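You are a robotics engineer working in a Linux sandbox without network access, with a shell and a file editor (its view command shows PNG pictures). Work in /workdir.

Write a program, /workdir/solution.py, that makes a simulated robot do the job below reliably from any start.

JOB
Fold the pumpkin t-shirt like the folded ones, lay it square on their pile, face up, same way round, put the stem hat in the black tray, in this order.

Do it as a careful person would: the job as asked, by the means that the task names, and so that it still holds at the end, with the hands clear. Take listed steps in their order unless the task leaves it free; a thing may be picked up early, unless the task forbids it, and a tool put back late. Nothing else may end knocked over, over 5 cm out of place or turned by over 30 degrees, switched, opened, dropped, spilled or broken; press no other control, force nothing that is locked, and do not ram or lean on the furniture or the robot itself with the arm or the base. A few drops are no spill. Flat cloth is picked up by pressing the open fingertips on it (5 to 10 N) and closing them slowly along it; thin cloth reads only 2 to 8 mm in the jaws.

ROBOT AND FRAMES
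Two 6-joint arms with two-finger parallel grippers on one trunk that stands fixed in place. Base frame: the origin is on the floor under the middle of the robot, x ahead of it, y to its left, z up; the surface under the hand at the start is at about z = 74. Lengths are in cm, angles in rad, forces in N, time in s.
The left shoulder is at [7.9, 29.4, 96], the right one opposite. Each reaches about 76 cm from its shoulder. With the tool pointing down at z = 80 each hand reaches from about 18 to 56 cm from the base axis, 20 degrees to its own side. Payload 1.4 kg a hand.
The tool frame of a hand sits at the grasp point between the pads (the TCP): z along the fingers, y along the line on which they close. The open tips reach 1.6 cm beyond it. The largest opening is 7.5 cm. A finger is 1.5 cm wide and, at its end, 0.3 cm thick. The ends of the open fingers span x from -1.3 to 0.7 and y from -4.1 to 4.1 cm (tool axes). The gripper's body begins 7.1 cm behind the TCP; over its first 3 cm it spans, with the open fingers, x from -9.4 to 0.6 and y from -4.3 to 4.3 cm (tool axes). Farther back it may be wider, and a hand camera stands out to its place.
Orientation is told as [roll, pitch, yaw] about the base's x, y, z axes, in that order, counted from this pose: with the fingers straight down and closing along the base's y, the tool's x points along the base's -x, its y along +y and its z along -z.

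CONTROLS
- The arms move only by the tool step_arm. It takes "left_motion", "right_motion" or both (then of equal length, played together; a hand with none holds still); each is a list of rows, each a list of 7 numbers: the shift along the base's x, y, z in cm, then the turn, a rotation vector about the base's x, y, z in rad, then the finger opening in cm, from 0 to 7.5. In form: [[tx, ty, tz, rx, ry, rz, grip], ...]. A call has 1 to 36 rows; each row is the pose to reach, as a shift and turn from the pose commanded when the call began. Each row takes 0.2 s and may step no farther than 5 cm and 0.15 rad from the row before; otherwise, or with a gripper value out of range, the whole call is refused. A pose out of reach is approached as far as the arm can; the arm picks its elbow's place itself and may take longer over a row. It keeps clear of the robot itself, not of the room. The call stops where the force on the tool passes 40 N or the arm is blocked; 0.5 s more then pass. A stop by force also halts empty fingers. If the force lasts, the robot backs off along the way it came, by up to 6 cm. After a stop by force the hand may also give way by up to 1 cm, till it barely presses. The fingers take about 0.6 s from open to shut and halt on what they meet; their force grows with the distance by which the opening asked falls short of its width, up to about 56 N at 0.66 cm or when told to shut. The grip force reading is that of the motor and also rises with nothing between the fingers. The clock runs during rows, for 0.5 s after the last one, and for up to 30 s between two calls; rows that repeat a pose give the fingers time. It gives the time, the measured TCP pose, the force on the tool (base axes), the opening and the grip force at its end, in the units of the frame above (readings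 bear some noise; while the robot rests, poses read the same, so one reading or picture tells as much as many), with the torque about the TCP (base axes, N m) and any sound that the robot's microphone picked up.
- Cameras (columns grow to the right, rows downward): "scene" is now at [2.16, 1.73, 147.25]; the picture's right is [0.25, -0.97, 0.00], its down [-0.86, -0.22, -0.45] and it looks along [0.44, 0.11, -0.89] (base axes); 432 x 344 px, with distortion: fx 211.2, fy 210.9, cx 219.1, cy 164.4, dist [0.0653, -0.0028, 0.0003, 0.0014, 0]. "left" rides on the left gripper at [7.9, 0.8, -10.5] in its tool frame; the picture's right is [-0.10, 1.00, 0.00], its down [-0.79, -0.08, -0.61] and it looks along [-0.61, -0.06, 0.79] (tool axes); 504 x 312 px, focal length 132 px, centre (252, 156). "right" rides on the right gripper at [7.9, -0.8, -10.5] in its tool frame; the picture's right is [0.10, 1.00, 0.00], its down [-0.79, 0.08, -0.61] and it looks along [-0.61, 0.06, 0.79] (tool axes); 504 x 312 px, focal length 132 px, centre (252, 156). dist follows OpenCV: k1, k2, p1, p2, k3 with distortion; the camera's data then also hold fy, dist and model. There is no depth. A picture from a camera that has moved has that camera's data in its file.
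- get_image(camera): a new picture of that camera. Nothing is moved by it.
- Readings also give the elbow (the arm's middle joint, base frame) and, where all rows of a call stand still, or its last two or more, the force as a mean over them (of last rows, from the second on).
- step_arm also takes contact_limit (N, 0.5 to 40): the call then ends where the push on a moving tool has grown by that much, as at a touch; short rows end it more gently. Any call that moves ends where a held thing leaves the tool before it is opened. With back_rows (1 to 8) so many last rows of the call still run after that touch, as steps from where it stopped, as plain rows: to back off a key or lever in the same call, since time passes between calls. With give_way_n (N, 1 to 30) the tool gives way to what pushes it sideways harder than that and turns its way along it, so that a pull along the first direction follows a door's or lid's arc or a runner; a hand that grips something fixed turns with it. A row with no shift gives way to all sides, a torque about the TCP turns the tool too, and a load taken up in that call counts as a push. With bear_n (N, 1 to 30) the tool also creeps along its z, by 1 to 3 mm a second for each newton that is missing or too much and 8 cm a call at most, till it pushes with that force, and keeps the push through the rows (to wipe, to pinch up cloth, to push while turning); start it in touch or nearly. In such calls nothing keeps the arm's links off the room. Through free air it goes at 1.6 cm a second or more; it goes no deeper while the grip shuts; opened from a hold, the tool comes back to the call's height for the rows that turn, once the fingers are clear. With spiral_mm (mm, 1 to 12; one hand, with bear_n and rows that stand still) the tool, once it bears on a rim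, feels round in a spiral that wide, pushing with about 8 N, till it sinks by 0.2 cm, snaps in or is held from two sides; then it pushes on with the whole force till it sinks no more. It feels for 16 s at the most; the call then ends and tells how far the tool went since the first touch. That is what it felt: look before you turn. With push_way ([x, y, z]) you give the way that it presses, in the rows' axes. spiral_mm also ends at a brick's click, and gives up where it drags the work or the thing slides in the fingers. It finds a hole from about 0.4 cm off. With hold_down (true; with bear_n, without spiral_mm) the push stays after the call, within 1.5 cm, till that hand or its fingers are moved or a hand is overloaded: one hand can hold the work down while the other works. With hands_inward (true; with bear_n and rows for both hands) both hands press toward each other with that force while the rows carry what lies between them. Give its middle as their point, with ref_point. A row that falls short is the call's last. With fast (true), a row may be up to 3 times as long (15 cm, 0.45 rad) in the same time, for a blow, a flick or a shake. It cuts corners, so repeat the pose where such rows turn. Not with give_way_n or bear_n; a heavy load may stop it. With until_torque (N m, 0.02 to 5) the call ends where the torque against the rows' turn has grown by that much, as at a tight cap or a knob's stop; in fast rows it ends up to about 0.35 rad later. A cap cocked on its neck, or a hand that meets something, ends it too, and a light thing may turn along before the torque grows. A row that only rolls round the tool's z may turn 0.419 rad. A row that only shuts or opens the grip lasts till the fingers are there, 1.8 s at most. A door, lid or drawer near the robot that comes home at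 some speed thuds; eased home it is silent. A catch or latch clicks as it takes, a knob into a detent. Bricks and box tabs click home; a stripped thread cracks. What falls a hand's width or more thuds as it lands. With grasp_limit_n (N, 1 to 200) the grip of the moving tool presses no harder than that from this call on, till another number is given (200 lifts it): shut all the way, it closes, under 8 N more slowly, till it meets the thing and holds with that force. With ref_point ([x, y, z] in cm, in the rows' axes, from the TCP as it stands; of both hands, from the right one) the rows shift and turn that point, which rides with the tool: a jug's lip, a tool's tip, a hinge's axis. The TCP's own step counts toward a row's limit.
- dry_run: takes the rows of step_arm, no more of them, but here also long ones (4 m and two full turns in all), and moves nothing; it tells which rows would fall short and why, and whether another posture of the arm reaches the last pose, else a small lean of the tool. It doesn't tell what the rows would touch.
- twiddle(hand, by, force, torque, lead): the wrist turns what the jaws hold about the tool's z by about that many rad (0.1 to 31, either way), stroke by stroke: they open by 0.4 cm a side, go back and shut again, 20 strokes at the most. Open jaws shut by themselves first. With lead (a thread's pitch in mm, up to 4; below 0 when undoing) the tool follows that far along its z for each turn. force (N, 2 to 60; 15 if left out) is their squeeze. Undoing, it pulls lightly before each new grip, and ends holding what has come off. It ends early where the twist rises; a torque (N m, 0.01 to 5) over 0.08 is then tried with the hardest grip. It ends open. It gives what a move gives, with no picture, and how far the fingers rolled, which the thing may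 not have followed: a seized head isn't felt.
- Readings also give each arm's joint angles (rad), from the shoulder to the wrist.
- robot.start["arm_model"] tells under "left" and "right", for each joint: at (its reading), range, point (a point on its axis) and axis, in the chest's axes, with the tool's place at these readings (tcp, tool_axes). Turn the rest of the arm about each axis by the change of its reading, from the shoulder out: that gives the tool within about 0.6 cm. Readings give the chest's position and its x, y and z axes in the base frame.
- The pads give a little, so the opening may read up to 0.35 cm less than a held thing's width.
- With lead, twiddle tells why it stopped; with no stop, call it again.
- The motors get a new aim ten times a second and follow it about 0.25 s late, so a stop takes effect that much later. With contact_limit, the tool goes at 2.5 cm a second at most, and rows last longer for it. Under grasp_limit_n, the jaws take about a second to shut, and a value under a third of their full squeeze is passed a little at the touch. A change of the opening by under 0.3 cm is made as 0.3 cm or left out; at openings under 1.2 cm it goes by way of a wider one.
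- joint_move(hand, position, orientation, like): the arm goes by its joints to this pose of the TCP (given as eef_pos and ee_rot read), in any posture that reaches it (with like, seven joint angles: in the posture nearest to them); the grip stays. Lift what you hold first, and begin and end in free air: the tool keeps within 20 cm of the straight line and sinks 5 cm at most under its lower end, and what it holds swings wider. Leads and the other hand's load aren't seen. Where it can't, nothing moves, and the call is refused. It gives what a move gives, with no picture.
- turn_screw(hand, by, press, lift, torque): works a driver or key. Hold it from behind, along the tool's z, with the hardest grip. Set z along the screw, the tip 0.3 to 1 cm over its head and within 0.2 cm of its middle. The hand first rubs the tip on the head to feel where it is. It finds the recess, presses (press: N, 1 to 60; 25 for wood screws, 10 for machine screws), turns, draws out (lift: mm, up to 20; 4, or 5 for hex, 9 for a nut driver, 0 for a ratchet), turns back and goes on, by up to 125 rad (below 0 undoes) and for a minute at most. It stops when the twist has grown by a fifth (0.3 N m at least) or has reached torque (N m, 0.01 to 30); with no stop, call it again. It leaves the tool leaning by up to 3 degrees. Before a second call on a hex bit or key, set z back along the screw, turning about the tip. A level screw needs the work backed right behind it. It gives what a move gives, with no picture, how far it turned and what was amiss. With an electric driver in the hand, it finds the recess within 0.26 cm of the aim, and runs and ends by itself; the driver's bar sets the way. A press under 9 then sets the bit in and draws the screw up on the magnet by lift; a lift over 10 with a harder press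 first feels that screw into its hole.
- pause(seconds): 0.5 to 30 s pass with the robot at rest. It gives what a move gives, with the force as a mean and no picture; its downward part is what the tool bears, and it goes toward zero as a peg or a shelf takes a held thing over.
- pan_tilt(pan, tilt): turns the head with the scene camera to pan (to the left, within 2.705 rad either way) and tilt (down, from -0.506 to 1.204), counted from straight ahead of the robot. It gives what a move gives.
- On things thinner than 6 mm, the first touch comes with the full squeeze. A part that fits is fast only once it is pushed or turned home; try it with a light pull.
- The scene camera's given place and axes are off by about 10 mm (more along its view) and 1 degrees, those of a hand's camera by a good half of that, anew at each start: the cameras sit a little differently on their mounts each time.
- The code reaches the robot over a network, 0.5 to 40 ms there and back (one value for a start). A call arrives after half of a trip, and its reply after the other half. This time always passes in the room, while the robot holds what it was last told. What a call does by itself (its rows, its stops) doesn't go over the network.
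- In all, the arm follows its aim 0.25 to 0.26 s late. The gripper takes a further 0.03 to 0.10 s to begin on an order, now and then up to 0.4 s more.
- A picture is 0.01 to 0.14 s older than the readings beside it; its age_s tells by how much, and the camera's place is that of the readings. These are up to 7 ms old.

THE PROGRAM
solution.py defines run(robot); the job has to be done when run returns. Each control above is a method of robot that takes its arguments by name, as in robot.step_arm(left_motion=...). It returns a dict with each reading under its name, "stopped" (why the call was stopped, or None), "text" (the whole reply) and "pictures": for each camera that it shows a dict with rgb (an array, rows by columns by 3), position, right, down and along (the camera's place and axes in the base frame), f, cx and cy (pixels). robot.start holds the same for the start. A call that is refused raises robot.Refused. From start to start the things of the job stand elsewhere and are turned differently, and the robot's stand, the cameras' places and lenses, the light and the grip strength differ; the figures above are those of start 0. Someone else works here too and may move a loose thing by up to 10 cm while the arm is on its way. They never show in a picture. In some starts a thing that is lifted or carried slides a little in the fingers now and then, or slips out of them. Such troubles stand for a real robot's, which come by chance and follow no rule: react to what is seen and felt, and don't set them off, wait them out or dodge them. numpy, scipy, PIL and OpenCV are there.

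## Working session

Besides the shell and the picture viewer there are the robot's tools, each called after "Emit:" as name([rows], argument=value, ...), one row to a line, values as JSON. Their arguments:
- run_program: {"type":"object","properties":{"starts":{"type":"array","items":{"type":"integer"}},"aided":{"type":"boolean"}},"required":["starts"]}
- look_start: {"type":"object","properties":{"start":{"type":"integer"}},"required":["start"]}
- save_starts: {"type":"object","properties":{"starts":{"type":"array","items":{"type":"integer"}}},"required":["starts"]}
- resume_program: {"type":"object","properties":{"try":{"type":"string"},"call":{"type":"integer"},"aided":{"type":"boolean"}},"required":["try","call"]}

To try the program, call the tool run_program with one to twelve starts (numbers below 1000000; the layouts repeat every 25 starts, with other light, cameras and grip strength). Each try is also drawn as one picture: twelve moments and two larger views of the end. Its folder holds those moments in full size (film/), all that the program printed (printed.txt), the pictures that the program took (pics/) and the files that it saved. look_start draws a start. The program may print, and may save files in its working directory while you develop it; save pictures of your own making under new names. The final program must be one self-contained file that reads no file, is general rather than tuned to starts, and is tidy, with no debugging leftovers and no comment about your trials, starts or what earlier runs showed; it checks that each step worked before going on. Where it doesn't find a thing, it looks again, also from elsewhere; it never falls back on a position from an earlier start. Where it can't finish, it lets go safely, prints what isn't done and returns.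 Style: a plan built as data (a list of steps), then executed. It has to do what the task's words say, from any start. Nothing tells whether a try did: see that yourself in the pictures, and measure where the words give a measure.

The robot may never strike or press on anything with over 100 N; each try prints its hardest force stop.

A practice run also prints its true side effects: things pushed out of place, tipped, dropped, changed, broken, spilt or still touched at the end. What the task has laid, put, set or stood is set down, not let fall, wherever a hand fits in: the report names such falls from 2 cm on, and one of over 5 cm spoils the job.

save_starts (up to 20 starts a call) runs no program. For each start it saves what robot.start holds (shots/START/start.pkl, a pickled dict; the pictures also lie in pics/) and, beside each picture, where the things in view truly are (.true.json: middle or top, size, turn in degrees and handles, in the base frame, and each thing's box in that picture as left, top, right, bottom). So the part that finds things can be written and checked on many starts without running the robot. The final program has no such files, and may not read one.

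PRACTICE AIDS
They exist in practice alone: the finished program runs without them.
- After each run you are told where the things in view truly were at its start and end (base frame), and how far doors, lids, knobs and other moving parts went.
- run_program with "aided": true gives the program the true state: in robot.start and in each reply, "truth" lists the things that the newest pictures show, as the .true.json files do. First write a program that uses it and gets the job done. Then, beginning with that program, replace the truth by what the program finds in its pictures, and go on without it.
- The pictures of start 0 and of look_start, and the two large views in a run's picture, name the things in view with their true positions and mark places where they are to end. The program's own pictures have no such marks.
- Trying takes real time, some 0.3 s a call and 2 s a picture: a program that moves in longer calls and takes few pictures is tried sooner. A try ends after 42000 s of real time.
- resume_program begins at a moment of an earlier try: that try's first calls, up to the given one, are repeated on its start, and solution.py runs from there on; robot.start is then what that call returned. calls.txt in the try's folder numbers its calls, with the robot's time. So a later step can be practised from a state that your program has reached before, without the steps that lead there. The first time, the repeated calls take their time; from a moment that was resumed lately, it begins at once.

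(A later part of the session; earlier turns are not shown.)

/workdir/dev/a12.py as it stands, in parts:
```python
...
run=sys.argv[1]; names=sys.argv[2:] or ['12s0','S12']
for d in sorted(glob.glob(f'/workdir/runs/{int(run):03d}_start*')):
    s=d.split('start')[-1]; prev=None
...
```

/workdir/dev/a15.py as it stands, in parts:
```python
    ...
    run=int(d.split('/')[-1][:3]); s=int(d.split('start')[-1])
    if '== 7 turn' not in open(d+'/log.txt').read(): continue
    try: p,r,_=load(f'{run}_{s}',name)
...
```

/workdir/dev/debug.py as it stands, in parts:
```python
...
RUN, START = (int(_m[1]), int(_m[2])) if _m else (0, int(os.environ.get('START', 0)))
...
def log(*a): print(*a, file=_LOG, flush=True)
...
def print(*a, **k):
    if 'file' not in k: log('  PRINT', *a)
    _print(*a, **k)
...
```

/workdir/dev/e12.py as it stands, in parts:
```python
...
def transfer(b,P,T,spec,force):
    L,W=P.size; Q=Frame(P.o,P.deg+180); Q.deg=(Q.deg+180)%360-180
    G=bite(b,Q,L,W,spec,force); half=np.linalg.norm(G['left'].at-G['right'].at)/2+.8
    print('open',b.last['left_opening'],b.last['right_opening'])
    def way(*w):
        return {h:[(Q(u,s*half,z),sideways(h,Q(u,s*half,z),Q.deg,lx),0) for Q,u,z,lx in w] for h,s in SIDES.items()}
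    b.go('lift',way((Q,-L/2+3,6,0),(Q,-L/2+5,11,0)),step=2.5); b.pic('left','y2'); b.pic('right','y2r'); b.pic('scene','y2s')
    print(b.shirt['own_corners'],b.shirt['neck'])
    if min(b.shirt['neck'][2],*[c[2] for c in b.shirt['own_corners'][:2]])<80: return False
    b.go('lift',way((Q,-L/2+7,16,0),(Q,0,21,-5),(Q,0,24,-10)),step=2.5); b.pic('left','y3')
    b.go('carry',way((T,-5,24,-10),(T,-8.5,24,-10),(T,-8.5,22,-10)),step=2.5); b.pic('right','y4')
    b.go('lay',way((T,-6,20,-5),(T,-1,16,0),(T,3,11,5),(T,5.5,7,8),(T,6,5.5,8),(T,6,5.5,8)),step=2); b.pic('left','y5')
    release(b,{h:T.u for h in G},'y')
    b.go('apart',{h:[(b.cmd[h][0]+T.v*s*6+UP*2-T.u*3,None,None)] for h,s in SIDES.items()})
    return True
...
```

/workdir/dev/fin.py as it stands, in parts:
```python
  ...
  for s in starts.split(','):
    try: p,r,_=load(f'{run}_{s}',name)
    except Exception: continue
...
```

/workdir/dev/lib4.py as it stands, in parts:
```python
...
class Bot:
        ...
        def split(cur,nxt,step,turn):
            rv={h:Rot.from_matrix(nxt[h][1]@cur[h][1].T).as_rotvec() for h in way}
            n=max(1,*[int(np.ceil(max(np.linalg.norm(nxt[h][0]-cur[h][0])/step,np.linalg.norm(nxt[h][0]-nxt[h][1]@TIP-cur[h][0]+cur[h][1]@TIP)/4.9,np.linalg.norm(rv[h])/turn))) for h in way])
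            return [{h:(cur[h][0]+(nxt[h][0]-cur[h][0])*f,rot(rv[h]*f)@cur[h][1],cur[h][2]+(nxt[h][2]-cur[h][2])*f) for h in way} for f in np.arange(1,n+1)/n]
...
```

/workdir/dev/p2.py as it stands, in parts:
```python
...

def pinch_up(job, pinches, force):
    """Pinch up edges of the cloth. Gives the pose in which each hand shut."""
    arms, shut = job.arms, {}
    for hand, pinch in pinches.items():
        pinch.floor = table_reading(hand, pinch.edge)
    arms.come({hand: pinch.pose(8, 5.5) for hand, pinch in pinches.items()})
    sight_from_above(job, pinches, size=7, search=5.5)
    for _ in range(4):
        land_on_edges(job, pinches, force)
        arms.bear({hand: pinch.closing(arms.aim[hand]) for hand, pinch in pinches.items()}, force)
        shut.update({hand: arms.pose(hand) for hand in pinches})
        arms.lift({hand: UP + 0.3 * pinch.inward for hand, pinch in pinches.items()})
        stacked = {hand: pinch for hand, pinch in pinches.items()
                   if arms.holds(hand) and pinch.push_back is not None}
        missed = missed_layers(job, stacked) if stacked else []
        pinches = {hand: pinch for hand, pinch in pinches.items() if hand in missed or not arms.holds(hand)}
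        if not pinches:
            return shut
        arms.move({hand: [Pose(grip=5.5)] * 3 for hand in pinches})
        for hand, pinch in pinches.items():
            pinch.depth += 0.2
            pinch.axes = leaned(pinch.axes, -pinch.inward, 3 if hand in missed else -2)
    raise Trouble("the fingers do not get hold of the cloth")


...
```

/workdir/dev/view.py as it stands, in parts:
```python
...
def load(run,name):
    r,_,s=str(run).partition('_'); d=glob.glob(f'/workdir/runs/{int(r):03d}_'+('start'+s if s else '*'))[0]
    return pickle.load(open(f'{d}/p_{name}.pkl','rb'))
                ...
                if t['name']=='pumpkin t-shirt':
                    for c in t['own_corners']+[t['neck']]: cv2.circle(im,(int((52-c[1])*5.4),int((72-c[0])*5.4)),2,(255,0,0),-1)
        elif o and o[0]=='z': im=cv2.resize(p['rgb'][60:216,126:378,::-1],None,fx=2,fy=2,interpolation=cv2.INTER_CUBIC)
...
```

```bash
cd /workdir/dev; cat p1.py
```

```text
"""Fold the pumpkin t-shirt, lay it on the pile of folded ones, put the stem hat in the tray.

The shirt lies face down with its hem toward the robot. Its sides are folded in by the sleeve tips
and its hem is folded up to the collar. The packet is turned round on the table, taken by its open
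end and laid over onto the pile, where it comes to lie face up with the collar away from the robot.

The scene camera tells where things are; the hand cameras guide the last centimetres.
Lengths are in cm and headings in degrees, in the base frame. A hand's pose is that of its tips.
"""
from collections import namedtuple
from contextlib import suppress
from dataclasses import dataclass, field
from functools import partial

import cv2
import numpy as np
from scipy.optimize import least_squares
from scipy.spatial.transform import Rotation

UP = np.array([0, 0, 1.0])
LEVEL = np.array([1, 1, 0.0])
SIDES = {"left": 1, "right": -1}

# The robot.
SHOULDER = {"left": np.array([6, 30, 96.0]), "right": np.array([6, -30, 96.0])}
UPPER_ARM, FOREARM, WRIST_LINK = 26.4, 25.2, 7.35
POINTING_DOWN = np.diag([-1, 1, -1.0])
TIP = np.array([0, 0, 1.6])                 # from the TCP, in tool axes
WRIST = np.array([-4.24, 0, -18.35])        # from the tips, in tool axes
CAMERA_CORNER = np.array([9.6, 0, -10.8])   # from the tips, in tool axes
SAG = 0.7                                   # how far under its aim a hand comes to rest
PLATE_EDGE, PLATE_TOP = 16.0, 85.5          # the plate on which the arms stand
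PAIR_LEAN, PAIR_GAP = 33, 10.6              # what hands side by side need to clear each other
HEAD_VIEWS = [(0.15, 1.05), (0.15, 0.9), (0.45, 1.1), (-0.2, 1.05)]

# The things. The shirt's outline is given as (u from the hem, v from the middle).
TABLE = 74.0
HEM_CORNER, SLEEVE_TIP, NECK_POINT, NAPE = (0, 15.05), (30.6, 23), (39.7, 5.1), (38.5, 0)
OPEN_SIDE = [HEM_CORNER, (22.7, 15), (22.3, 18.8), SLEEVE_TIP, (35, 16), NECK_POINT]
PILE_OUTLINE = [(-9.9, 8.7), (8.1, 8.7), (9.9, 5.1), (8.7, 0), (9.9, -5.1), (8.1, -8.7), (-9.9, -8.7)]
PILE_NAPE, PILE_HEIGHT, LAID_HEIGHT = 8.7, 4.1, 7.7
TRAY_SIZE, TRAY_HEIGHT, TRAY_FLOOR = 10.0, 1.8, 0.4
HAT_WIDTH, HAT_BRIM = 4.45, 1.2             # how wide its leaves are, and how high they stand
STEM_GRIP = (0.4, 3.0)                      # how far beyond its axis and how high the tips take the stem
HAT_CARRY = 3.8                             # just enough to clear the tray's rim
HANDOVER = np.array([50, 2, TABLE])         # a free spot that both hands reach


class Trouble(Exception):
    """A step did not go as planned."""


# ---------------------------------------------------------------- geometry

def vec(*values):
    return np.array(values, float)


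def unit(v):
    return v / np.linalg.norm(v)


def wrap(deg):
    return (deg + 180) % 360 - 180


def direction(deg):
    return vec(np.cos(np.radians(deg)), np.sin(np.radians(deg)), 0)


def heading(v):
    return np.degrees(np.arctan2(v[1], v[0]))


def at_height(point, z):
    return vec(point[0], point[1], z)


def distance(a, b):
    """Distance along the table."""
    return np.hypot(a[0] - b[0], a[1] - b[1])


def rotation(rotvec):
    return Rotation.from_rotvec(rotvec).as_matrix()


def blend(first, last, share):
    """The orientation that lies the given share of the way between two others."""
    return rotation(Rotation.from_matrix(last @ first.T).as_rotvec() * share) @ first


def leaned(axes, toward, deg):
    """The tool's axes after its body has leaned over toward a level direction."""
    return rotation(np.cross(UP, toward) * np.radians(deg)) @ axes


def upright(yaw):
    return rotation(UP * np.radians(yaw)) @ POINTING_DOWN


class Frame:
    """A place and heading on the table: u runs along the heading, v to its left."""

    def __init__(self, origin, deg):
        self.origin, self.deg = at_height(origin, TABLE), wrap(deg)
        self.u, self.v = direction(deg), direction(deg + 90)

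    def at(self, u, v, z=0.0):
        return self.origin + u * self.u + v * self.v + z * UP

    def local(self, points):
        offset = np.asarray(points)[..., :2] - self.origin[:2]
        return offset @ self.u[:2], offset @ self.v[:2]

    def polygon(self, corners):
        return np.array([self.at(u, v) for u, v in corners])

    def shifted(self, by):
        return Frame(self.origin + by, self.deg)


# ---------------------------------------------------------------- the arms

def reach(hand, place):
    return distance(place, SHOULDER[hand])


def nearer_hand(place):
    return min(SIDES, key=lambda hand: reach(hand, place))


def table_reading(hand, place):
    """The height at which a hand reads the table: the farther out, the more the arm sags."""
    return TABLE + 0.2 + 0.6 * min(reach(hand, place) / 50, 1.1) ** 4


def posture(hand, tip, axes):
    """Reach to spare (cm), wrist pitch and wrist roll (rad) of an arm with its tool so placed."""
    wrist = tip + axes @ WRIST - SHOULDER[hand]
    out = unit(wrist * LEVEL)
    across = np.cross(UP, out)
    along = axes[:, 2]
    link = unit(along - (along @ across) * across)
    span = vec(wrist @ out - 2, wrist[2]) - WRIST_LINK * vec(link @ out, link[2])
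    length = np.linalg.norm(span)
    bend = np.arccos(np.clip((length**2 + FOREARM**2 - UPPER_ARM**2) / (2 * length * FOREARM), -1, 1))
    pitch = np.arctan2(span[1], span[0]) - bend - np.arctan2(link[2], link @ out) - 0.25
    normal = np.cross(across, link)
    roll = np.arctan2(axes[:, 0] @ np.cross(normal, along), axes[:, 0] @ normal)
    return UPPER_ARM + FOREARM - length, pitch, roll


def reaches(hand, tip, axes, spare=2.5):
    slack, pitch, roll = posture(hand, tip, axes)
    return slack > spare and pitch < 1.3 and abs(roll) < 1.9


def least_lean(hand, tip, yaw, toward=None, spare=3.0):
    """The most upright tool axes that reach a place, leaning toward the shoulder or as told."""
    if toward is None:
        toward = unit((SHOULDER[hand] - tip) * LEVEL)
    for deg in range(60):
        axes = leaned(upright(yaw), toward, deg)
        if reaches(hand, tip, axes, spare):
            return axes
    raise Trouble(f"the {hand} hand does not reach {np.round(tip)}")


def within_joints(hand, tip, axes):
    """The given axes, turned no more than the joints' ranges make necessary."""
    def misses(turn):
        slack, pitch, roll = posture(hand, tip, rotation(turn) @ axes)
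        return [*turn, *(30 * np.maximum([(1.8 - slack) / 10, pitch - 1.5, abs(roll) - 1.98], 0))]

    return rotation(least_squares(misses, np.zeros(3)).x) @ axes


def paired(hand, tip, deg, pitch=0.0):
    """Tool axes for work side by side: closing along a heading, leaning apart, pitched forward."""
    side = SIDES[hand]
    for lean in range(PAIR_LEAN, 41):
        axes = leaned(upright(deg - 90 * side), direction(deg + 90 * side), lean)
        axes = leaned(axes, direction(deg), pitch)
        if posture(hand, tip, axes)[0] > 2.5:
            break
    return axes


class Pose(namedtuple("Pose", "tip axes grip", defaults=(None, None, None))):
    def raised(self, by):
        return self._replace(tip=self.tip + by * UP)

    def finger_tips(self):
        return np.array([self.tip + self.axes @ vec(0.45, side * (self.grip / 2 + 0.15), 0)
                         for side in (-1, 1)])


ASIDE = {"left": Pose(vec(36, 42, 88), leaned(upright(20), direction(153), 11), 3),
         "right": Pose(vec(32, -24, 90), leaned(upright(45), direction(-90), 20), 3)}
PARKED = {"left": Pose(vec(24, 50, 98), leaned(upright(45), direction(-135), 17), 4),
          "right": Pose(vec(24, -45, 98), leaned(upright(-30), direction(140), 16), 4)}


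class Arms:
    """Moves the hands along ways of poses. What a pose leaves open stays as it is."""

    def __init__(self, robot):
        self.robot, self.reply = robot, robot.start
        self.aim = {hand: self.pose(hand) for hand in SIDES}

    def pose(self, hand):
        axes = Rotation.from_euler("xyz", self.reply[hand + "_ee_rot"]).as_matrix() @ POINTING_DOWN
        tip = np.array(self.reply[hand + "_eef_pos"]) + axes @ TIP
        return Pose(tip, axes, float(np.clip(self.reply[hand + "_opening"], 0, 7.5)))

    def lag(self, hand):
        """How far the aim lies beyond the place that the soft arm has got to."""
        return self.aim[hand].tip - self.pose(hand).tip

    def holds(self, hand, least=0.09):
        return self.aim[hand].grip == 0 and self.pose(hand).grip > least

    def move(self, ways, step=4.8, turn=0.145, **options):
        rows = [{hand: self.aim[hand] for hand in ways}]
        for poses in zip(*ways.values()):
            goal = {hand: Pose(*(old if new is None else new for new, old in zip(pose, rows[-1][hand])))
                    for hand, pose in zip(ways, poses)}
            for row in self._divide(rows[-1], self._reachable(goal), step, turn):
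                rows += self._divide(rows[-1], self._reachable(row), 4.9, 0.148)
        self.play({hand: [row[hand] for row in rows[1:]] for hand in ways}, **options)

    def play(self, paths, **options):
        """Send rows as they are, in as many calls as it takes."""
        for first in range(0, len(next(iter(paths.values()))), 36):
            part = {hand: path[first:first + 36] for hand, path in paths.items()}
            motions = {hand + "_motion": [self._row(hand, pose) for pose in path]
                       for hand, path in part.items()}
            self.reply = self.robot.step_arm(**motions, **options)
            stopped = self.reply["stopped"]
            for hand, path in part.items():
                self._note_aim(hand, path[-1], "bear_n" in options)
            if stopped and ("contact_limit" in options or "bear_n" in options):
                return
            if stopped:
                raise Trouble(stopped)
            if "out of reach" in self.reply["text"]:
                return

    def bear(self, paths, force):
        self.play(paths, bear_n=force, push_way=[0, 0, -1])

    def press(self, hands, force):
        """Lower hands till they bear on what is under them."""
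        for _ in range(3):
            self.bear({hand: [self.aim[hand]] * 8 for hand in hands}, force)
            hands = [hand for hand in hands if self.reply[hand + "_force"][2] < 2.5]
            if self.reply["stopped"] or not hands:
                return

    def lift(self, shifts):
        """Come off the table from where the hands are; pressing has bent the arms out of their aim."""
        with suppress(Trouble):
            self.move({hand: [Pose(self.pose(hand).tip + shift + SAG * UP)] * 2
                       for hand, shift in shifts.items()})

    def _note_aim(self, hand, goal, bearing):
        reached = self.pose(hand)
        if self.reply["stopped"] or "out of reach" in self.reply["text"]:
            goal = reached._replace(grip=goal.grip)
        elif bearing:
            give = 0.2 + (reach(hand, goal.tip) / 35) ** 2
            goal = goal._replace(tip=at_height(goal.tip, reached.tip[2] - give))
        self.aim[hand] = goal

    def _row(self, hand, pose):
        start = self.aim[hand]
        shift = (pose.tip - pose.axes @ TIP) - (start.tip - start.axes @ TIP)
        turn = Rotation.from_matrix(pose.axes @ start.axes.T).as_rotvec()
        return [float(x) for x in (*shift, *turn, pose.grip)]

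    def apart(self, tips):
        """Aims for one hand or both, moved so far that the hands clear each other."""
        left, right = (tips.get(hand, self.aim[hand].tip) for hand in SIDES)
        lack = max(0, PAIR_GAP - distance(left, right)) * unit((left - right) * LEVEL) / len(tips)
        return {hand: tip + SIDES[hand] * lack for hand, tip in tips.items()}

    def _reachable(self, row):
        """The row with the hands far enough apart and leaning as their joints need."""
        tips = self.apart({hand: pose.tip for hand, pose in row.items()})
        return {hand: Pose(tips[hand], within_joints(hand, tips[hand], pose.axes), pose.grip)
                for hand, pose in row.items()}

    @staticmethod
    def _divide(first, last, step, turn):
        count = 1
        for hand, a in first.items():
            b = last[hand]
            count = max(count, np.linalg.norm(b.tip - a.tip) / step,
                        np.linalg.norm(b.tip - a.tip - (b.axes - a.axes) @ TIP) / 4.9,
                        Rotation.from_matrix(b.axes @ a.axes.T).magnitude() / turn)
        return [{hand: Pose(a.tip + (last[hand].tip - a.tip) * share,
                            blend(a.axes, last[hand].axes, share),
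                            a.grip + (last[hand].grip - a.grip) * share) for hand, a in first.items()}
                for share in np.linspace(0, 1, int(np.ceil(count)) + 1)[1:]]

    def rise(self, hands, z=86.0):
        low = [hand for hand in hands if self.aim[hand].tip[2] < z - 0.5]
        if low:
            self.move({hand: [Pose(at_height(self.aim[hand].tip, z))] for hand in low})

    def park(self, hands=tuple(SIDES)):
        """Take the hands out of the scene camera's view."""
        away = [hand for hand in hands if not self.parked(hand)]
        if away:
            self.rise(away)
            self.move({hand: [ASIDE[hand], PARKED[hand]] for hand in away})
        for hand in away:
            aim = self.aim[hand]
            self.aim[hand] = aim._replace(tip=at_height(aim.tip, self.pose(hand).tip[2] + SAG))

    def parked(self, hand):
        return distance(self.aim[hand].tip, PARKED[hand].tip) < 3

    def come(self, goals):
        """Bring hands from wherever they are to poses in free air over the table."""
        self.rise(goals, 82.0)
        self.move({hand: [ASIDE[hand] if self.parked(hand) else Pose(), goal]
                   for hand, goal in goals.items()})

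    def settle(self, ways, **options):
        """Move so that the hands themselves, not just their aims, get to the poses."""
        self.move({hand: [pose._replace(tip=pose.tip + self.lag(hand)) for pose in way]
                   for hand, way in ways.items()}, **options)

    def arrive(self, hand, pose):
        """Work a hand closely up to a pose against the friction of its joints."""
        for _ in range(5):
            self.settle({hand: [pose] * 3})
            tip = self.pose(hand).tip
            if distance(tip, pose.tip) < 0.25 and abs(tip[2] - pose.tip[2]) < 0.5:
                return

    def nudge(self, shifts, **options):
        """Move along ways that are given as shifts from where the hands are."""
        self.move({hand: [Pose(self.aim[hand].tip + shift) for shift in way]
                   for hand, way in shifts.items()}, **options)


# ---------------------------------------------------------------- pictures

GRID = 0.25
MAT = np.array([120, 150, 120.0])   # the colour that the mat has once a picture is white-balanced
ORANGE = 0.065                      # the redness halfway between the mat's and the cloth's


def project(picture, points):
    """Columns and rows at which points show."""
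    offset = np.asarray(points, float) - picture["position"]
    depth = offset @ picture["along"]
    x, y = (offset @ picture[axis] / np.maximum(depth, 1e-3) for axis in ("right", "down"))
    if "dist" in picture:
        k1, k2, p1, p2, k3 = picture["dist"]
        r = np.minimum(x * x + y * y, 4)
        scale = 1 + k1 * r + k2 * r**2 + k3 * r**3
        x, y = (x * scale + 2 * p1 * x * y + p2 * (r + 2 * x * x),
                y * scale + p1 * (r + 2 * y * y) + 2 * p2 * x * y)
    return (np.where(depth > 0, picture["cx"] + picture["f"] * x, -9),
            np.where(depth > 0, picture["cy"] + picture.get("fy", picture["f"]) * y, -9))


class TopView:
    """A picture redrawn as a map of the level plane at height z. What it doesn't show is black."""

    def __init__(self, picture, z, centre=(44, 4), half=(32, 52), grid=GRID):
        self.z, self.grid, self.corner = z, grid, vec(*centre[:2]) - half
        counts = np.round(2 * np.ones(2) * half / grid).astype(int) + 1
        x, y = np.meshgrid(*(low + np.arange(n) * grid for low, n in zip(self.corner, counts)))
        self.points = np.stack([x, y, np.full_like(x, z)], -1)
        columns, rows = (np.clip(a, -9, 9999).astype("f4") for a in project(picture, self.points))
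        self.rgb = cv2.remap(picture["rgb"].astype("f4"), columns, rows, cv2.INTER_LINEAR)
        self.shown = self.rgb.max(-1) > 3

    def redness(self):
        return (self.rgb[..., 0] - self.rgb[..., 1]) / (self.rgb.sum(-1) + 12)

    def orange(self):
        return self.redness() > ORANGE

    def leaf_green(self):
        red, green, blue = np.moveaxis(self.rgb / MAT, -1, 0)
        return (green > 1.35 * blue + 0.05) & (green > 1.1 * red)

    def darkness(self):
        return np.clip(1 - self.rgb.max(-1) / MAT.max(), 0, 1) * self.shown

    def patches(self, mask, least_area, trim=3):
        """The connected parts of a mask, with their holes filled and thin lines left out."""
        filled = np.zeros(mask.shape, "u1")
        cv2.drawContours(filled, self._contours(mask.astype("u1")), -1, 1, cv2.FILLED)
        filled = cv2.morphologyEx(filled, cv2.MORPH_OPEN, np.ones((trim, trim)))
        found = []
        for contour in self._contours(filled):
            if cv2.contourArea(contour) * self.grid**2 > least_area:
                inside = cv2.drawContours(np.zeros_like(filled), [contour], -1, 1, cv2.FILLED) > 0
                outline = self.points[contour[:, 0, 1], contour[:, 0, 0]]
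                core = cv2.erode(inside.astype("u1"), np.ones((9, 9))) > 0
                vivid = self.rgb[..., 0] - self.rgb[..., 1]
                printed = core & (vivid < 0.6 * np.median(vivid[inside]))
                found.append(Patch(self.points[inside], outline, self.points[printed], self.grid))
        return found

    @staticmethod
    def _contours(mask):
        return cv2.findContours(mask, cv2.RETR_EXTERNAL, cv2.CHAIN_APPROX_NONE)[0]


class Patch:
    """A region of a top view: its points, its outline and the points of the dark print on it."""

    def __init__(self, points, outline, printed, grid):
        self.points, self.outline, self.printed = points, outline, printed
        self.area, self.centre = len(points) * grid**2, points.mean(0)
        self.shows_face = len(printed) * grid**2 > 10
        self.frame = self.length = self.width = self.fill = None

    def boxed(self, deg):
        """Fit the smallest rectangle whose length runs within 40 degrees of a heading."""
        boxes = []
        for angle in deg + np.arange(-40, 40.5, 1.0):
            low, high = np.percentile(Frame(self.centre, angle).local(self.points[::3]), [2, 98], axis=1)
            boxes.append((np.prod(high - low), angle, (low + high) / 2, (high - low) / 0.96))
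        _, angle, middle, (self.length, self.width) = min(boxes, key=lambda box: box[0])
        self.frame = Frame(Frame(self.centre, angle).at(*middle), angle)
        self.fill = self.area / (self.length * self.width)
        return self


def white_balance(picture):
    """The gains that give the mat its usual colour. The mat is the least red part of the table."""
    view = TopView(picture, TABLE, (46, 10), (24, 32), 1.0)
    colours, redness = view.rgb[view.shown], view.redness()[view.shown]
    return MAT / np.median(colours[redness <= np.percentile(redness, 40)], axis=0)


def nearest(patches, point):
    return min(patches, key=lambda patch: distance(patch.centre, point), default=None)


def shirt_outline(folded=(), half_width=9.0):
    """The shirt's outline with the given sides (+1 left, -1 right) folded in."""
    folded_side = [(0, half_width), (37.9, half_width), NECK_POINT]
    left, right = ([(u, side * v) for u, v in (folded_side if side in folded else OPEN_SIDE)]
                   for side in (1, -1))
    return np.array(left + [NAPE] + right[::-1])


def fit_outline(picture, patch, corners, guess):
    """The frame in which an outline fits a patch best, and the share of the patch's edge it meets."""
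    eye = picture["position"]
    hidden = eye[0] + (PLATE_EDGE - eye[0]) * (eye[2] - TABLE) / (eye[2] - PLATE_TOP)
    points = patch.outline[patch.outline[:, 0] > hidden + 2.5][::2]
    edges = np.roll(corners, -1, 0) - corners

    def gaps(x):
        offset = np.stack(Frame(x[:2], x[2]).local(points), 1)[:, None] - corners
        share = np.clip((offset * edges).sum(-1) / (edges**2).sum(-1), 0, 1)
        return np.linalg.norm(offset - share[..., None] * edges, axis=-1).min(1)

    x = vec(*guess.origin[:2], guess.deg)
    for scale in (3.0, 1.3):
        x = least_squares(gaps, x, loss="cauchy", f_scale=scale).x
    return Frame(x[:2], x[2]), np.mean(gaps(x) < 1.5)


def cloth_patches(picture, z):
    view = TopView(picture, TABLE + z)
    return view.patches(view.orange(), 150)


def find_spread_shirt(picture):
    for patch in cloth_patches(picture, 0.3):
        if patch.area > 900:
            guesses = (Frame(patch.centre - 20.5 * direction(deg), deg) for deg in (0, -20, 20))
            frame, share = max((fit_outline(picture, patch, shirt_outline(), guess) for guess in guesses),
                               key=lambda fit: fit[1])
            if share > 0.75:
                return frame, patch
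    return None


def find_pile(picture, near):
    """The folded shirts: a filled rectangle of cloth with the dark face printed on it."""
    boxes = [patch.boxed(0) for patch in cloth_patches(picture, PILE_HEIGHT) if patch.area < 500]
    return nearest([box for box in boxes if 15 < box.width < 23 and 15 < box.length < 25
                    and box.fill > 0.88 and box.shows_face], near)


def match_face(face, seen):
    """The frame of a seen print, given that of the same print elsewhere, and how alike they are."""
    def drawn(points, frame, margin):
        bins = [np.arange(min(along) - margin, max(along) + margin, GRID)
                for along in face.frame.local(face.printed)]
        return cv2.GaussianBlur(np.histogram2d(*frame.local(points), bins)[0].astype("f4"), (0, 0), 2)

    pattern, found = drawn(face.printed, face.frame, 1), []
    for deg in face.frame.deg + np.arange(-40, 41.0):
        frame = Frame(seen.printed.mean(0) + face.frame.origin - face.printed.mean(0), deg)
        score = cv2.matchTemplate(drawn(seen.printed, frame, 7), pattern, cv2.TM_CCORR_NORMED)
        shift = np.array(np.unravel_index(score.argmax(), score.shape)) * GRID - 6
        found.append((Frame(frame.at(*shift), deg), score.max()))
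    return max(found, key=lambda candidate: candidate[1])


def find_tray(picture, near=(48, 0, TABLE), within=(20, 44)):
    """The tray shows as a square black rim with brighter ground all round it."""
    reach = TRAY_SIZE / 2 + 2
    view = TopView(picture, near[2] + TRAY_HEIGHT - 0.3, near, np.add(within, reach))
    darkness, half = view.darkness(), int(reach / GRID)
    inner = np.s_[half:-half, half:-half]
    spots = np.stack(np.meshgrid(*[np.arange(-half - 10, half + 11) * GRID] * 2), -1)
    found = []
    for deg in range(-45, 45, 5):
        out = np.abs(Frame(vec(0, 0), deg).local(spots)).max(0) - TRAY_SIZE / 2
        rim, ground = (-0.9 < out) & (out < 0), (0.8 < out) & (out < 1.8)
        contrast = cv2.filter2D(darkness, -1, rim / rim.sum() - ground / ground.sum())[inner]
        found.append((contrast.max(), Frame(view.points[inner].reshape(-1, 3)[contrast.argmax()], deg)))
    contrast, frame = max(found, key=lambda candidate: candidate[0])
    return frame if contrast > 0.4 else None


def find_hat(picture, near, close=False):
    """The middle of the hat's foot. From close by, the width of its leaves tells how far off it is."""
    area = {"centre": near, "half": 14, "grid": 0.1} if close else {"grid": 0.2}
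    view, eye = TopView(picture, near[2] + HAT_BRIM, **area), picture["position"]
    hats = []
    for patch in view.patches(view.leaf_green(), 4):
        middle, radius = cv2.minEnclosingCircle(patch.outline[:, :2].astype("f4"))
        ray = at_height(middle, view.z) - eye
        width = np.ptp(patch.outline @ unit(np.cross(UP, ray)))
        if 1.5 < radius < 4:
            scale = HAT_WIDTH / width if close and abs(width - HAT_WIDTH) < 0.9 else 1
            hats.append(eye + scale * ray - HAT_BRIM * UP)
    return min(hats, key=lambda hat: distance(hat, near), default=None)


def match(picture, outline, around, levels, size=4.0, search=3.5):
    """The shift that fits a prism of cloth best to a picture, judged near one point, and how well."""
    grid = 0.1
    view = TopView(picture, np.mean(levels), around, size, grid)
    weight = (np.clip((view.redness() - ORANGE) / 0.1, -1, 1) * (view.rgb.max(-1) > 25)).astype("f4")
    margin = int(round(search / grid))
    shape = np.zeros(np.add(weight.shape, 2 * margin), "u1")
    eye = picture["position"]
    for z in np.linspace(*levels, 4):
        seen = eye[:2] + (outline[:, :2] - eye[:2]) * (eye[2] - view.z) / (eye[2] - z)
        cv2.fillPoly(shape, [np.round(((seen - view.corner) / grid + margin) * 16).astype("i4")],
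                     255, cv2.LINE_8, 4)
    score = cv2.matchTemplate(shape.astype("f4") / 127.5 - 1, weight, cv2.TM_CCORR)
    score /= np.abs(weight).sum() + 1
    shift_y, shift_x = (margin - np.indices(score.shape)) * grid
    best = np.argmax(score - 0.025 * (shift_x**2 + shift_y**2) / search**2)
    return vec(shift_x.flat[best], shift_y.flat[best], 0), score.flat[best]


def mount_error(picture, pose):
    """How far a hand camera sits from its given place (tool axes), judged by its own finger tips."""
    tips = pose.finger_tips()
    seen = []
    for column, row in np.stack(project(picture, tips), 1).astype(int):
        window = picture["rgb"][row - 18:row + 20, column - 17:column + 18].max(2).astype("f4")
        window = cv2.resize(window, None, fx=4, fy=4, interpolation=cv2.INTER_CUBIC)
        dark, bright = np.percentile(window[-16:], 8), np.percentile(window[:24], 20)
        labels = cv2.connectedComponents((window < (dark + bright) / 2).astype("u1"))[1]
        if bright < 1.7 * dark or not labels[-1].any():
            return None
        rows, columns = np.nonzero(labels == np.bincount(labels[-1][labels[-1] > 0]).argmax())
        if rows.min() < 8:
            return None
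        seen.append([column - 17.5 + (columns[rows < rows.min() + 6].mean() + 0.5) / 4,
                     row - 18.5 + (rows.min() + 2.5) / 4])

    def misses(error):
        moved = {**picture, "position": picture["position"] + pose.axes @ error}
        return (np.stack(project(moved, tips), 1) - seen).ravel()

    fit = least_squares(misses, np.zeros(3))
    return fit.x if np.abs(fit.fun).max() < 4 else None


class Eyes:
    def __init__(self, robot, arms):
        self.robot, self.arms = robot, arms
        self.head = None
        self.mount = {hand: np.zeros(3) for hand in SIDES}
        self.gains = {}

    def picture(self, camera):
        picture = self.robot.get_image(camera=camera)["pictures"][camera]
        if camera not in self.gains:
            self.gains[camera] = white_balance(picture)
        return {**picture, "rgb": (picture["rgb"] * self.gains[camera]).astype("f4")}

    def find(self, name, finder):
        """Look for a thing with the hands out of the way, from other head poses too if need be."""
        self.arms.park()
        for view in HEAD_VIEWS:
            if view != self.head:
                self.robot.pan_tilt(pan=view[0], tilt=view[1])
                self.head = view
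            found = finder(self.picture("scene"))
            if found is not None:
                return found
        raise Trouble(f"the {name} is not to be seen")

    def from_hand(self, hand):
        """A hand camera's picture, with its mount corrected and the fingers blacked out."""
        picture, pose = self.picture(hand), self.arms.pose(hand)
        picture["position"] = picture["position"] + pose.axes @ self.mount[hand]
        finger = np.array([(x, y, 0.15) for x in (-1.4, 0.8) for y in (-0.25, 0.6)]
                          + [(x, y, -7) for x in (-2.5, 2.5) for y in (-0.3, 4.5)])
        for side in (-1, 1):
            corners = pose.tip + ((finger + vec(0, pose.grip / 2, 0)) * vec(1, side, 1)) @ pose.axes.T
            hull = cv2.convexHull(np.stack(project(picture, corners), 1).astype("i4"))
            cv2.fillConvexPoly(picture["rgb"], hull, (0, 0, 0))
        return picture
```

```bash
cd /workdir/dev; cat view.py; cat > a16.py <<'EOF'
# a16.py RUN..: the bite: hem corners vs nape before, opening, and whether the hem corners hang with the hands
from view import *
import re
for run in sys.argv[1:]:
  take = 10 if int(run) >= 29 else 9
  for d in sorted(glob.glob(f'/workdir/runs/{int(run):03d}_start*')):
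    s=d.split('start')[-1]
    try:
        p,r,l=load(f'{run}_{s}',f'{take}l0'); p2,r2,l2=load(f'{run}_{s}',f'{take+1}l0')
    except Exception: continue
    T=[t for t in r['truth'] if t['name']=='pumpkin t-shirt'][0]; H=[t for t in r2['truth'] if t['name']=='pumpkin t-shirt'][0]
    txt=open(d+'/log.txt').read(); sec=txt[txt.index(f'== {take} '):txt.index(f'== {take+1} ')]
    box=re.search(r'box \[ *([-\d.]+) +([-\d.]+) *\] ([-\d.]+) \[ *([\d.]+) +([\d.]+)',sec)
    a=np.radians(float(box[3])); u=np.array([np.cos(a),np.sin(a)]); v=np.array([-u[1],u[0]])
    C=np.array(T['own_corners'])[:,:2]-T['neck'][:2]
    z=np.array(H['own_corners'])[:,2]-H['neck'][2]
    L=float(box[4]); depth=np.clip(6.4+.9*(L-21),5.4,7.2)
    print(run,s,'L%.1f W%.1f d%.1f'%(L,float(box[5]),depth),'hem u',(C[:2]@u).round(1),'v',(C[:2]@v).round(1),'| hang z',z.round(1),'| open',l2['left_opening'],l2['right_opening'],'n',sec.count(' pinch_up '))
EOF
python3 a16.py 28 29 30
```

```text
import numpy as np, cv2, pickle, sys, glob, os
def project(p,P):
    d=np.asarray(P,float)-p['position']; z=d@p['along']; x=d@p['right']/z; y=d@p['down']/z
    if 'dist' in p:
        k1,k2,p1,p2,k3=p['dist']; r=x*x+y*y; s=1+k1*r+k2*r*r+k3*r**3
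        x,y=x*s+2*p1*x*y+p2*(r+2*x*x),y*s+p1*(r+2*y*y)+2*p2*x*y
    u=p['cx']+p['f']*x; v=p['cy']+p.get('fy',p['f'])*y
    return np.where(z>0,u,-1),np.where(z>0,v,-1)
def top(p,z=74.3,x=(12,72),y=(-42,52),s=8,grid=True):
    X,Y=np.meshgrid(np.arange(x[1],x[0],-1/s),np.arange(y[1],y[0],-1/s),indexing='ij')
    u,v=project(p,np.stack([X,Y,np.full_like(X,z)],-1))
    im=cv2.remap(np.ascontiguousarray(p['rgb'][:,:,::-1]),u.astype('f4'),v.astype('f4'),cv2.INTER_CUBIC)
    if grid:
        for a in range(int(np.ceil(x[0]/10))*10,x[1],10):
            cv2.putText(im,str(a),(0,int((x[1]-a)*s)+4),0,.4,(255,255,255),1)
            for b in range(int(np.ceil(y[0]/10))*10,y[1],10):
                cv2.drawMarker(im,(int((y[1]-b)*s),int((x[1]-a)*s)),(255,255,255),0,5)
                cv2.putText(im,str(b),(int((y[1]-b)*s)-8,10),0,.4,(255,255,255),1)
    return im
def tile(ims,n):
    h=max(i.shape[0] for i in ims); w=max(i.shape[1] for i in ims)
    ims=[cv2.copyMakeBorder(i,0,h-i.shape[0]+2,0,w-i.shape[1]+2,0) for i in ims]
    while len(ims)%n: ims.append(np.zeros_like(ims[0]))
    return np.vstack([np.hstack(ims[i:i+n]) for i in range(0,len(ims),n)])
def load(run,name):
    r,_,s=str(run).partition('_'); d=glob.glob(f'/workdir/runs/{int(r):03d}_'+('start'+s if s else '*'))[0]
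    return pickle.load(open(f'{d}/p_{name}.pkl','rb'))
if __name__=='__main__':
    # view.py run cols name[:t] ...   (t: top view)
    run=sys.argv[1]; ims=[]
    for n in sys.argv[3:]:
        name,*o=n.split(':'); p,r,_=load(run,name)
        if o and o[0]=='t':
            im=top(p,z=float(o[1]) if len(o)>1 else 74.3,s=5.4)
            for t in r.get('truth',[]):
                if t['name']=='pumpkin t-shirt':
                    for c in t['own_corners']+[t['neck']]: cv2.circle(im,(int((52-c[1])*5.4),int((72-c[0])*5.4)),2,(255,0,0),-1)
        elif o and o[0]=='z': im=cv2.resize(p['rgb'][60:216,126:378,::-1],None,fx=2,fy=2,interpolation=cv2.INTER_CUBIC)
        else: im=np.ascontiguousarray(p['rgb'][:,:,::-1])
        im=cv2.convertScaleAbs(im,alpha=1.25)
        cv2.putText(im,name,(20,im.shape[0]-8),0,.6,(0,255,255),1); ims.append(im)
    cv2.imwrite('/workdir/v/o.png',tile(ims,int(sys.argv[2])))
28 150 L21.0 W18.0 d6.4 hem u [3.6 3.7] v [ 5.6 -5.5] | hang z [ 0.1  1.8 -3.1 -5.3] | open 0.81 0.81 n 1
28 151 L21.4 W17.7 d6.7 hem u [4.3 4.4] v [ 4.1 -5.9] | hang z [ 0.9  2.2 -3.8 -2.8] | open 0.83 0.82 n 1
28 152 L20.5 W17.6 d6.0 hem u [2.6 3.6] v [ 5.4 -3.8] | hang z [ 2.6  2.6 -2.5 -3.1] | open 0.73 0.73 n 1
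28 153 L21.9 W19.6 d7.2 hem u [3.7 4.4] v [ 6.8 -6.9] | hang z [ 0.4  2.3 -3.9 -4.2] | open 0.74 0.86 n 1
28 154 L21.5 W16.2 d6.8 hem u [3.2 5.3] v [ 4.7 -2.7] | hang z [ 1.7  0.9 -2.2 -2.5] | open 0.74 0.78 n 1
28 155 L21.3 W17.2 d6.6 hem u [4.  4.3] v [ 6.4 -5.2] | hang z [ 0.   0.9 -4.3 -3.7] | open 0.68 0.81 n 1
28 157 L21.4 W18.5 d6.8 hem u [4.  5.2] v [ 5.6 -5.2] | hang z [ 0.9 -0.2 -3.1 -3.4] | open 0.74 0.78 n 1
28 158 L21.1 W19.1 d6.5 hem u [3.3 5.9] v [ 7.5 -4.6] | hang z [ 0.1 -0.2 -3.1 -4. ] | open 0.55 0.67 n 1
28 159 L21.4 W17.4 d6.7 hem u [2.6 5.7] v [ 4.5 -6.6] | hang z [ 1.4 -1.6 -3.3 -5.3] | open 0.78 0.59 n 1
28 160 L20.8 W16.9 d6.2 hem u [4.4 4.9] v [ 6.3 -3. ] | hang z [ 0.8  1.7 -2.6 -7.1] | open 0.82 0.85 n 1
28 161 L20.3 W17.2 d5.7 hem u [2.8 3.8] v [ 6.  -4.5] | hang z [ 0.4  1.6 -3.7 -4.3] | open 0.78 0.61 n 1
29 175 L20.8 W17.1 d6.2 hem u [3.2 4.2] v [ 5.5 -7.2] | hang z [ 0.6  1.2 -2.7 -5.5] | open 0.8 0.66 n 1
29 176 L21.0 W17.7 d6.4 hem u [2.2 4.4] v [ 4.1 -6.7] | hang z [ 1.8  0.8 -3.6 -3.7] | open 0.8 0.77 n 1
29 177 L21.4 W17.1 d6.7 hem u [3.9 4.9] v [ 4.7 -4. ] | hang z [ 0.7  1.5 -2.7 -2.8] | open 0.75 0.71 n 1
29 178 L21.1 W18.0 d6.5 hem u [4.6 5.3] v [ 3.5 -5.4] | hang z [ 0.7 -0.4 -2.5 -3. ] | open 0.82 0.62 n 1
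29 179 L21.4 W16.9 d6.7 hem u [3.7 4.1] v [ 7.6 -3.2] | hang z [ 2.7  0.8 -1.6 -2.7] | open 0.7 0.73 n 1
29 180 L21.9 W17.8 d7.2 hem u [4.  5.5] v [ 5.9 -7. ] | hang z [ 1.7  0.6 -2.2 -2.8] | open 0.7 0.74 n 1
29 181 L20.9 W17.6 d6.3 hem u [4.1 4.1] v [ 5.4 -6. ] | hang z [ 0.5  0.4 -4.5 -4.2] | open 0.84 0.76 n 1
29 182 L20.6 W17.5 d6.0 hem u [3.2 4. ] v [ 3.4 -6.2] | hang z [ 2.4  1.1 -2.1 -3.9] | open 0.82 0.79 n 1
29 183 L20.8 W16.4 d6.2 hem u [4.4 5.7] v [ 4.1 -5.5] | hang z [-0.2 -0.3 -3.3 -9.8] | open 0.76 0.8 n 1
29 184 L20.5 W15.9 d6.0 hem u [3.8 5.2] v [ 6.4 -3.3] | hang z [-6.3 -2.4 -6.  -3.9] | open 0.31 0.39 n 1
29 185 L21.1 W15.6 d6.5 hem u [4.1 5.1] v [ 3.6 -2.5] | hang z [ 0.1 -3.  -3.3 -4.4] | open 0.31 0.43 n 1
29 186 L21.1 W18.7 d6.5 hem u [3.2 4.4] v [ 5.2 -5.6] | hang z [ 1.6  1.1 -2.9 -4.5] | open 0.85 0.7 n 1
30 200 L20.1 W18.5 d5.6 hem u [2.6 3.5] v [ 6.6 -6.3] | hang z [ 0.7  1.4 -4.  -5.5] | open 0.75 0.63 n 1
30 201 L21.2 W18.3 d6.6 hem u [4.6 3.8] v [ 6.6 -5.9] | hang z [ 0.7  1.5 -2.5 -3.1] | open 0.85 0.83 n 1
30 202 L20.4 W16.9 d5.8 hem u [3.3 4.6] v [ 5.4 -4.8] | hang z [ 1.3 -5.7 -1.9 -5.4] | open 0.84 0.39 n 1
30 205 L20.3 W17.7 d5.8 hem u [3.3 2.1] v [ 3.6 -6.3] | hang z [ 2.8  2.8 -3.3 -2.7] | open 0.78 0.75 n 1
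30 206 L20.7 W19.5 d6.1 hem u [3.1 2.4] v [ 7.4 -5.8] | hang z [ 1.4  2.1 -5.1 -3.9] | open 0.68 0.74 n 1
30 207 L21.4 W18.8 d6.7 hem u [4.7 4.5] v [ 6.7 -6.9] | hang z [ 0.8  0.4 -3.4 -2.5] | open 0.65 0.81 n 1
30 208 L22.3 W17.9 d7.2 hem u [4.2 5.7] v [ 3.9 -6.4] | hang z [ 1.6  1.  -1.2 -2.9] | open 0.78 0.84 n 1
30 209 L21.4 W16.9 d6.7 hem u [4.8 6. ] v [ 2.9 -5.5] | hang z [-20.2 -19.5  -1.5  -3.2] | open 0.39 0.45 n 1
30 210 L21.7 W17.1 d7.0 hem u [3.3 5.7] v [ 3.7 -5. ] | hang z [ 0.7  0.8 -2.   0. ] | open 0.72 0.86 n 1
30 231 L21.6 W18.8 d6.9 hem u [5.2 3.8] v [ 5.8 -5.4] | hang z [-12.8   3.3  -7.9  -3. ] | open 0.29 0.86 n 1
30 233 L21.6 W16.5 d7.0 hem u [4.6 5.9] v [ 3.3 -4.5] | hang z [  0.9 -12.   -2.4  -8.3] | open 0.85 0.39 n 1
30 235 L21.1 W16.5 d6.5 hem u [5.5 6.3] v [ 5.6 -2.3] | hang z [-20.6 -17.3  -4.3 -10.9] | open 0.29 0.48 n 1
```

```bash
cd /workdir/dev; grep -n "def widen_grip" -A48 old_p2_27.py; echo ------; cat old_var_27.py; echo -----; cat old_var_28.py; echo -----; cat old_var_29.py
```

```text
218:def widen_grip(arms, frame, opening):
219-    """With the outer fingers left under the held edge, reach over the layers behind it and shut again."""
220-    def tilted(hand, tilt):
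221-        return paired(hand, arms.aim[hand].tip, frame.deg, -tilt)
222-
223-    def reach_over(tilt, openings, shift=0.0):
224-        arms.move({hand: [about_outer_finger(arms.aim[hand], frame.u, tilted(hand, tilt), each, shift)
225-                          for each in openings] for hand in SIDES}, turn=0.1)
226-
227-    reach_over(34, [0, 0], 0.6 * frame.u)
228-    reach_over(34, opening * vec(0.33, 0.66, 1, 1))
229-    reach_over(16, [opening], -0.3 * UP)
230-    arms.press(SIDES, 6)
231-    arms.bear({hand: [Pose(aim.tip, tilted(hand, 16 + 9 * share), opening * (1 - share))
232-                      for share in np.clip(np.arange(10) / 6, 0, 1)] for hand, aim in arms.aim.items()}, 6)
233-    arms.lift({hand: 1.2 * UP + 0.3 * frame.u for hand in SIDES})
234-
235-
236-def drag(arms, hand, start, way, force):
237-    """Press the open fingers on the cloth and take it along a way of (shift, tool axes)."""
238-    arms.come({hand: start.raised(6)})
239-    arms.settle({hand: [start.raised(1.4)]})
240-    arms.press([hand], force)
241-    here = arms.aim[hand].tip
242-    arms.move({hand: [Pose(here + shift, axes) for shift, axes in way + way[-1:]]},
243-              step=0.8, turn=0.13, bear_n=force, push_way=[0, 0, -1])
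244-    arms.lift({hand: 3 * UP})
245-    arms.nudge({hand: [UP - 4 * arms.aim[hand].axes[:, 2]]})
246-
247-
248-def crosswise(hand, tip, yaw):
249-    """Tool axes that close across a heading, leaning back to reach, or forward to clear the plate."""
250-    forward = (PLATE_EDGE + 10.5 - tip[0]) * 4.5
251-    if forward > 0:
252-        return leaned(upright(yaw), direction(yaw), min(forward, 33))
253-    return least_lean(hand, tip, yaw, -direction(yaw))
254-
255-
256-# ---------------------------------------------------------------- the steps
257-
258-HALF_WIDTH = 9.0                            # of the folded shirt
259-SLEEVE_GRIP, SLEEVE_ARC = (29.6, 22.5), 7.6
260-SLEEVE_BOW = (0, -3, -2, 2, 1.5)            # toward the hem first, so that its corner goes over too
261-SLEEVE_TRAVEL = {("left", 1): (-0.3, 21.7), ("left", -1): (-0.5, 22.0), ("right", -1): (-2.1, 20.5)}
262-SPREAD = 1.5                                # how much farther apart hands side by side are than they read
263-STRETCH = 3.0                               # how much farther apart they aim than they hold an edge
264-HEM_CLEAR = 25.3                            # the least x at which hands side by side can work
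265-HEM_APEX, HEM_SHORT, HEM_DROP = (20.5, 19.5), 5.7, 2.4
266-SHOULDER_GRIP, SHOULDER_TILT = (0.3, 5.8), 11
------
D.stop = 11
_k = START % 3
if _k == 1: SLEEVE_ARC = 6.3
if _k == 2: SLEEVE_BOW = (0, -4, -4, -0.5, 0)
_b = START % 4
log('  > variant sides', _k, 'bite', _b)
if _b == 2: SHOULDER_GRIP = (0.8, 6.8)
if _b == 3:
    _closing = Pinch.closing
    def closing(self, start):
        if self.margin > 0: return _closing(self, start)
        shares = np.clip(np.arange(1, 11) / 7, 0, 1)
        return [start] + [Pose(start.tip + self.inward * (start.grip * s + 0.3 * (s == 1)) / 2, leaned(start.axes, -self.inward, 13 * s), start.grip * (1 - s)) for s in shares]
    Pinch.closing = closing
    def take_packet(job):
        packet, length = job.cloth.frame.shifted(job.bias), job.cloth.length
        outline = [(NECK_POINT[0] - u, v) for u, v in shirt_outline((1, -1))]
        depth = np.clip(6.0 + 1.3 * (length - 21), 5.2, 7.2)
        log('  > stair depth', depth)
        job.pair = take_edge(job, packet.shifted(-packet.u * (length / 2 + 0.5)), outline, SHOULDER_GRIP, 6,
                             tilt=11, depth=depth, margin=-0.7, push_back=1.5)
        job.pair.carry([(7, 5, 0)])
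        check_hold(job.arms, SIDES)
    PLAN[9] = PLAN[9]._replace(act=take_packet)
-----
_i = START % 25
SHOULDER_MARGIN = (0.0, 0.6)[_i % 2]
_r = _i % 3
if _i // 6: SLEEVE_DROP = {1: 2.8, -1: 2.8}
log('  > variant margin', SHOULDER_MARGIN, 'release', _r, 'drop', SLEEVE_DROP)
_let_fall = Pair.let_fall
def let_fall(self, stroke):
    if stroke < 5 or _r == 0: return _let_fall(self, stroke)
    arms, dip = self.arms, (0, 0.8, 1.5)[_r]
    arms.robot.get_image(camera='left')
    way = [(0.3, 0, 1.5, 0), (0.8, -dip / 3, 2.5, 2), (2, -dip, 2.5, 8), (7, -dip, 2.5, 18), (7.5, 2, 2.5, 18)]
    paths = {hand: [Pose(arms.aim[hand].tip + on * self.frame.u + up * UP, leaned(arms.aim[hand].axes, -self.frame.u, back), grip) for on, up, grip, back in way] for hand in SIDES}
    arms.move({h: p[:4] for h, p in paths.items()}, step=1.5)
    arms.robot.get_image(camera='left')
    arms.move({h: [p[4], Pose(p[4].tip - 4 * p[4].axes[:, 2])] for h, p in paths.items()}, step=1.5)
    arms.nudge({hand: [6 * side * self.frame.v + 3 * UP - 3 * self.frame.u] for hand, side in SIDES.items()})
Pair.let_fall = let_fall
-----
_i = START % 25
_r = _i % 3
LAY_END = (4.6, 3.8, 3.0)[_r]
if _i % 2 == 0: TURN = (170, 155)[_i // 2 % 2]
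log('  > variant release', _r, 'turn', TURN)
_let_fall = Pair.let_fall
def let_fall(self, stroke):
    if stroke < 5 or _r == 0: return _let_fall(self, stroke)
    arms, dip = self.arms, (0, 0.3, 0.8)[_r]
    arms.robot.get_image(camera='left')
    way = [(0.3, 0, 1.5, 0), (0.8, -dip / 3, 2.5, 2), (2, -dip, 2.5, 8), (7, -dip, 2.5, 18), (7.5, 2, 2.5, 18)]
    paths = {hand: [Pose(arms.aim[hand].tip + on * self.frame.u + up * UP, leaned(arms.aim[hand].axes, -self.frame.u, back), grip) for on, up, grip, back in way] for hand in SIDES}
    arms.move({h: p[:4] for h, p in paths.items()}, step=1.5)
    arms.move({h: [p[4], Pose(p[4].tip - 4 * p[4].axes[:, 2])] for h, p in paths.items()}, step=1.5)
    arms.nudge({hand: [6 * side * self.frame.v + 3 * UP - 3 * self.frame.u] for hand, side in SIDES.items()})
Pair.let_fall = let_fall
```

```bash
cd /workdir/dev; cat last.py; python3 last.py 4 30 209,233,202,208 10r 1,2,3,4
```

```text
# last.py cols run starts step cam idx[,idx] [z]: hand pictures by index (negative from the end)
from view import *
import re
ims=[]; run,starts,key,idx=sys.argv[2:6]
for s in starts.split(','):
    L=open(glob.glob(f'/workdir/runs/{int(run):03d}_start{s}/log.txt')[0]).read(); N=re.findall(rf'pic ({key}\d+)',L)
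    for i in idx.split(','):
        try: n=N[int(i)]
        except IndexError: continue
        im=load(f'{run}_{s}',n)[0]['rgb'][60:216,146:358,::-1]; im=cv2.convertScaleAbs(cv2.resize(im,None,fx=1.8,fy=1.8,interpolation=cv2.INTER_CUBIC),alpha=1.25)
        cv2.putText(im,f'{s}/{n}',(4,14),0,.5,(0,255,255),1); ims.append(im)
cv2.imwrite('/workdir/v/o.png',tile(ims,int(sys.argv[1])))
```

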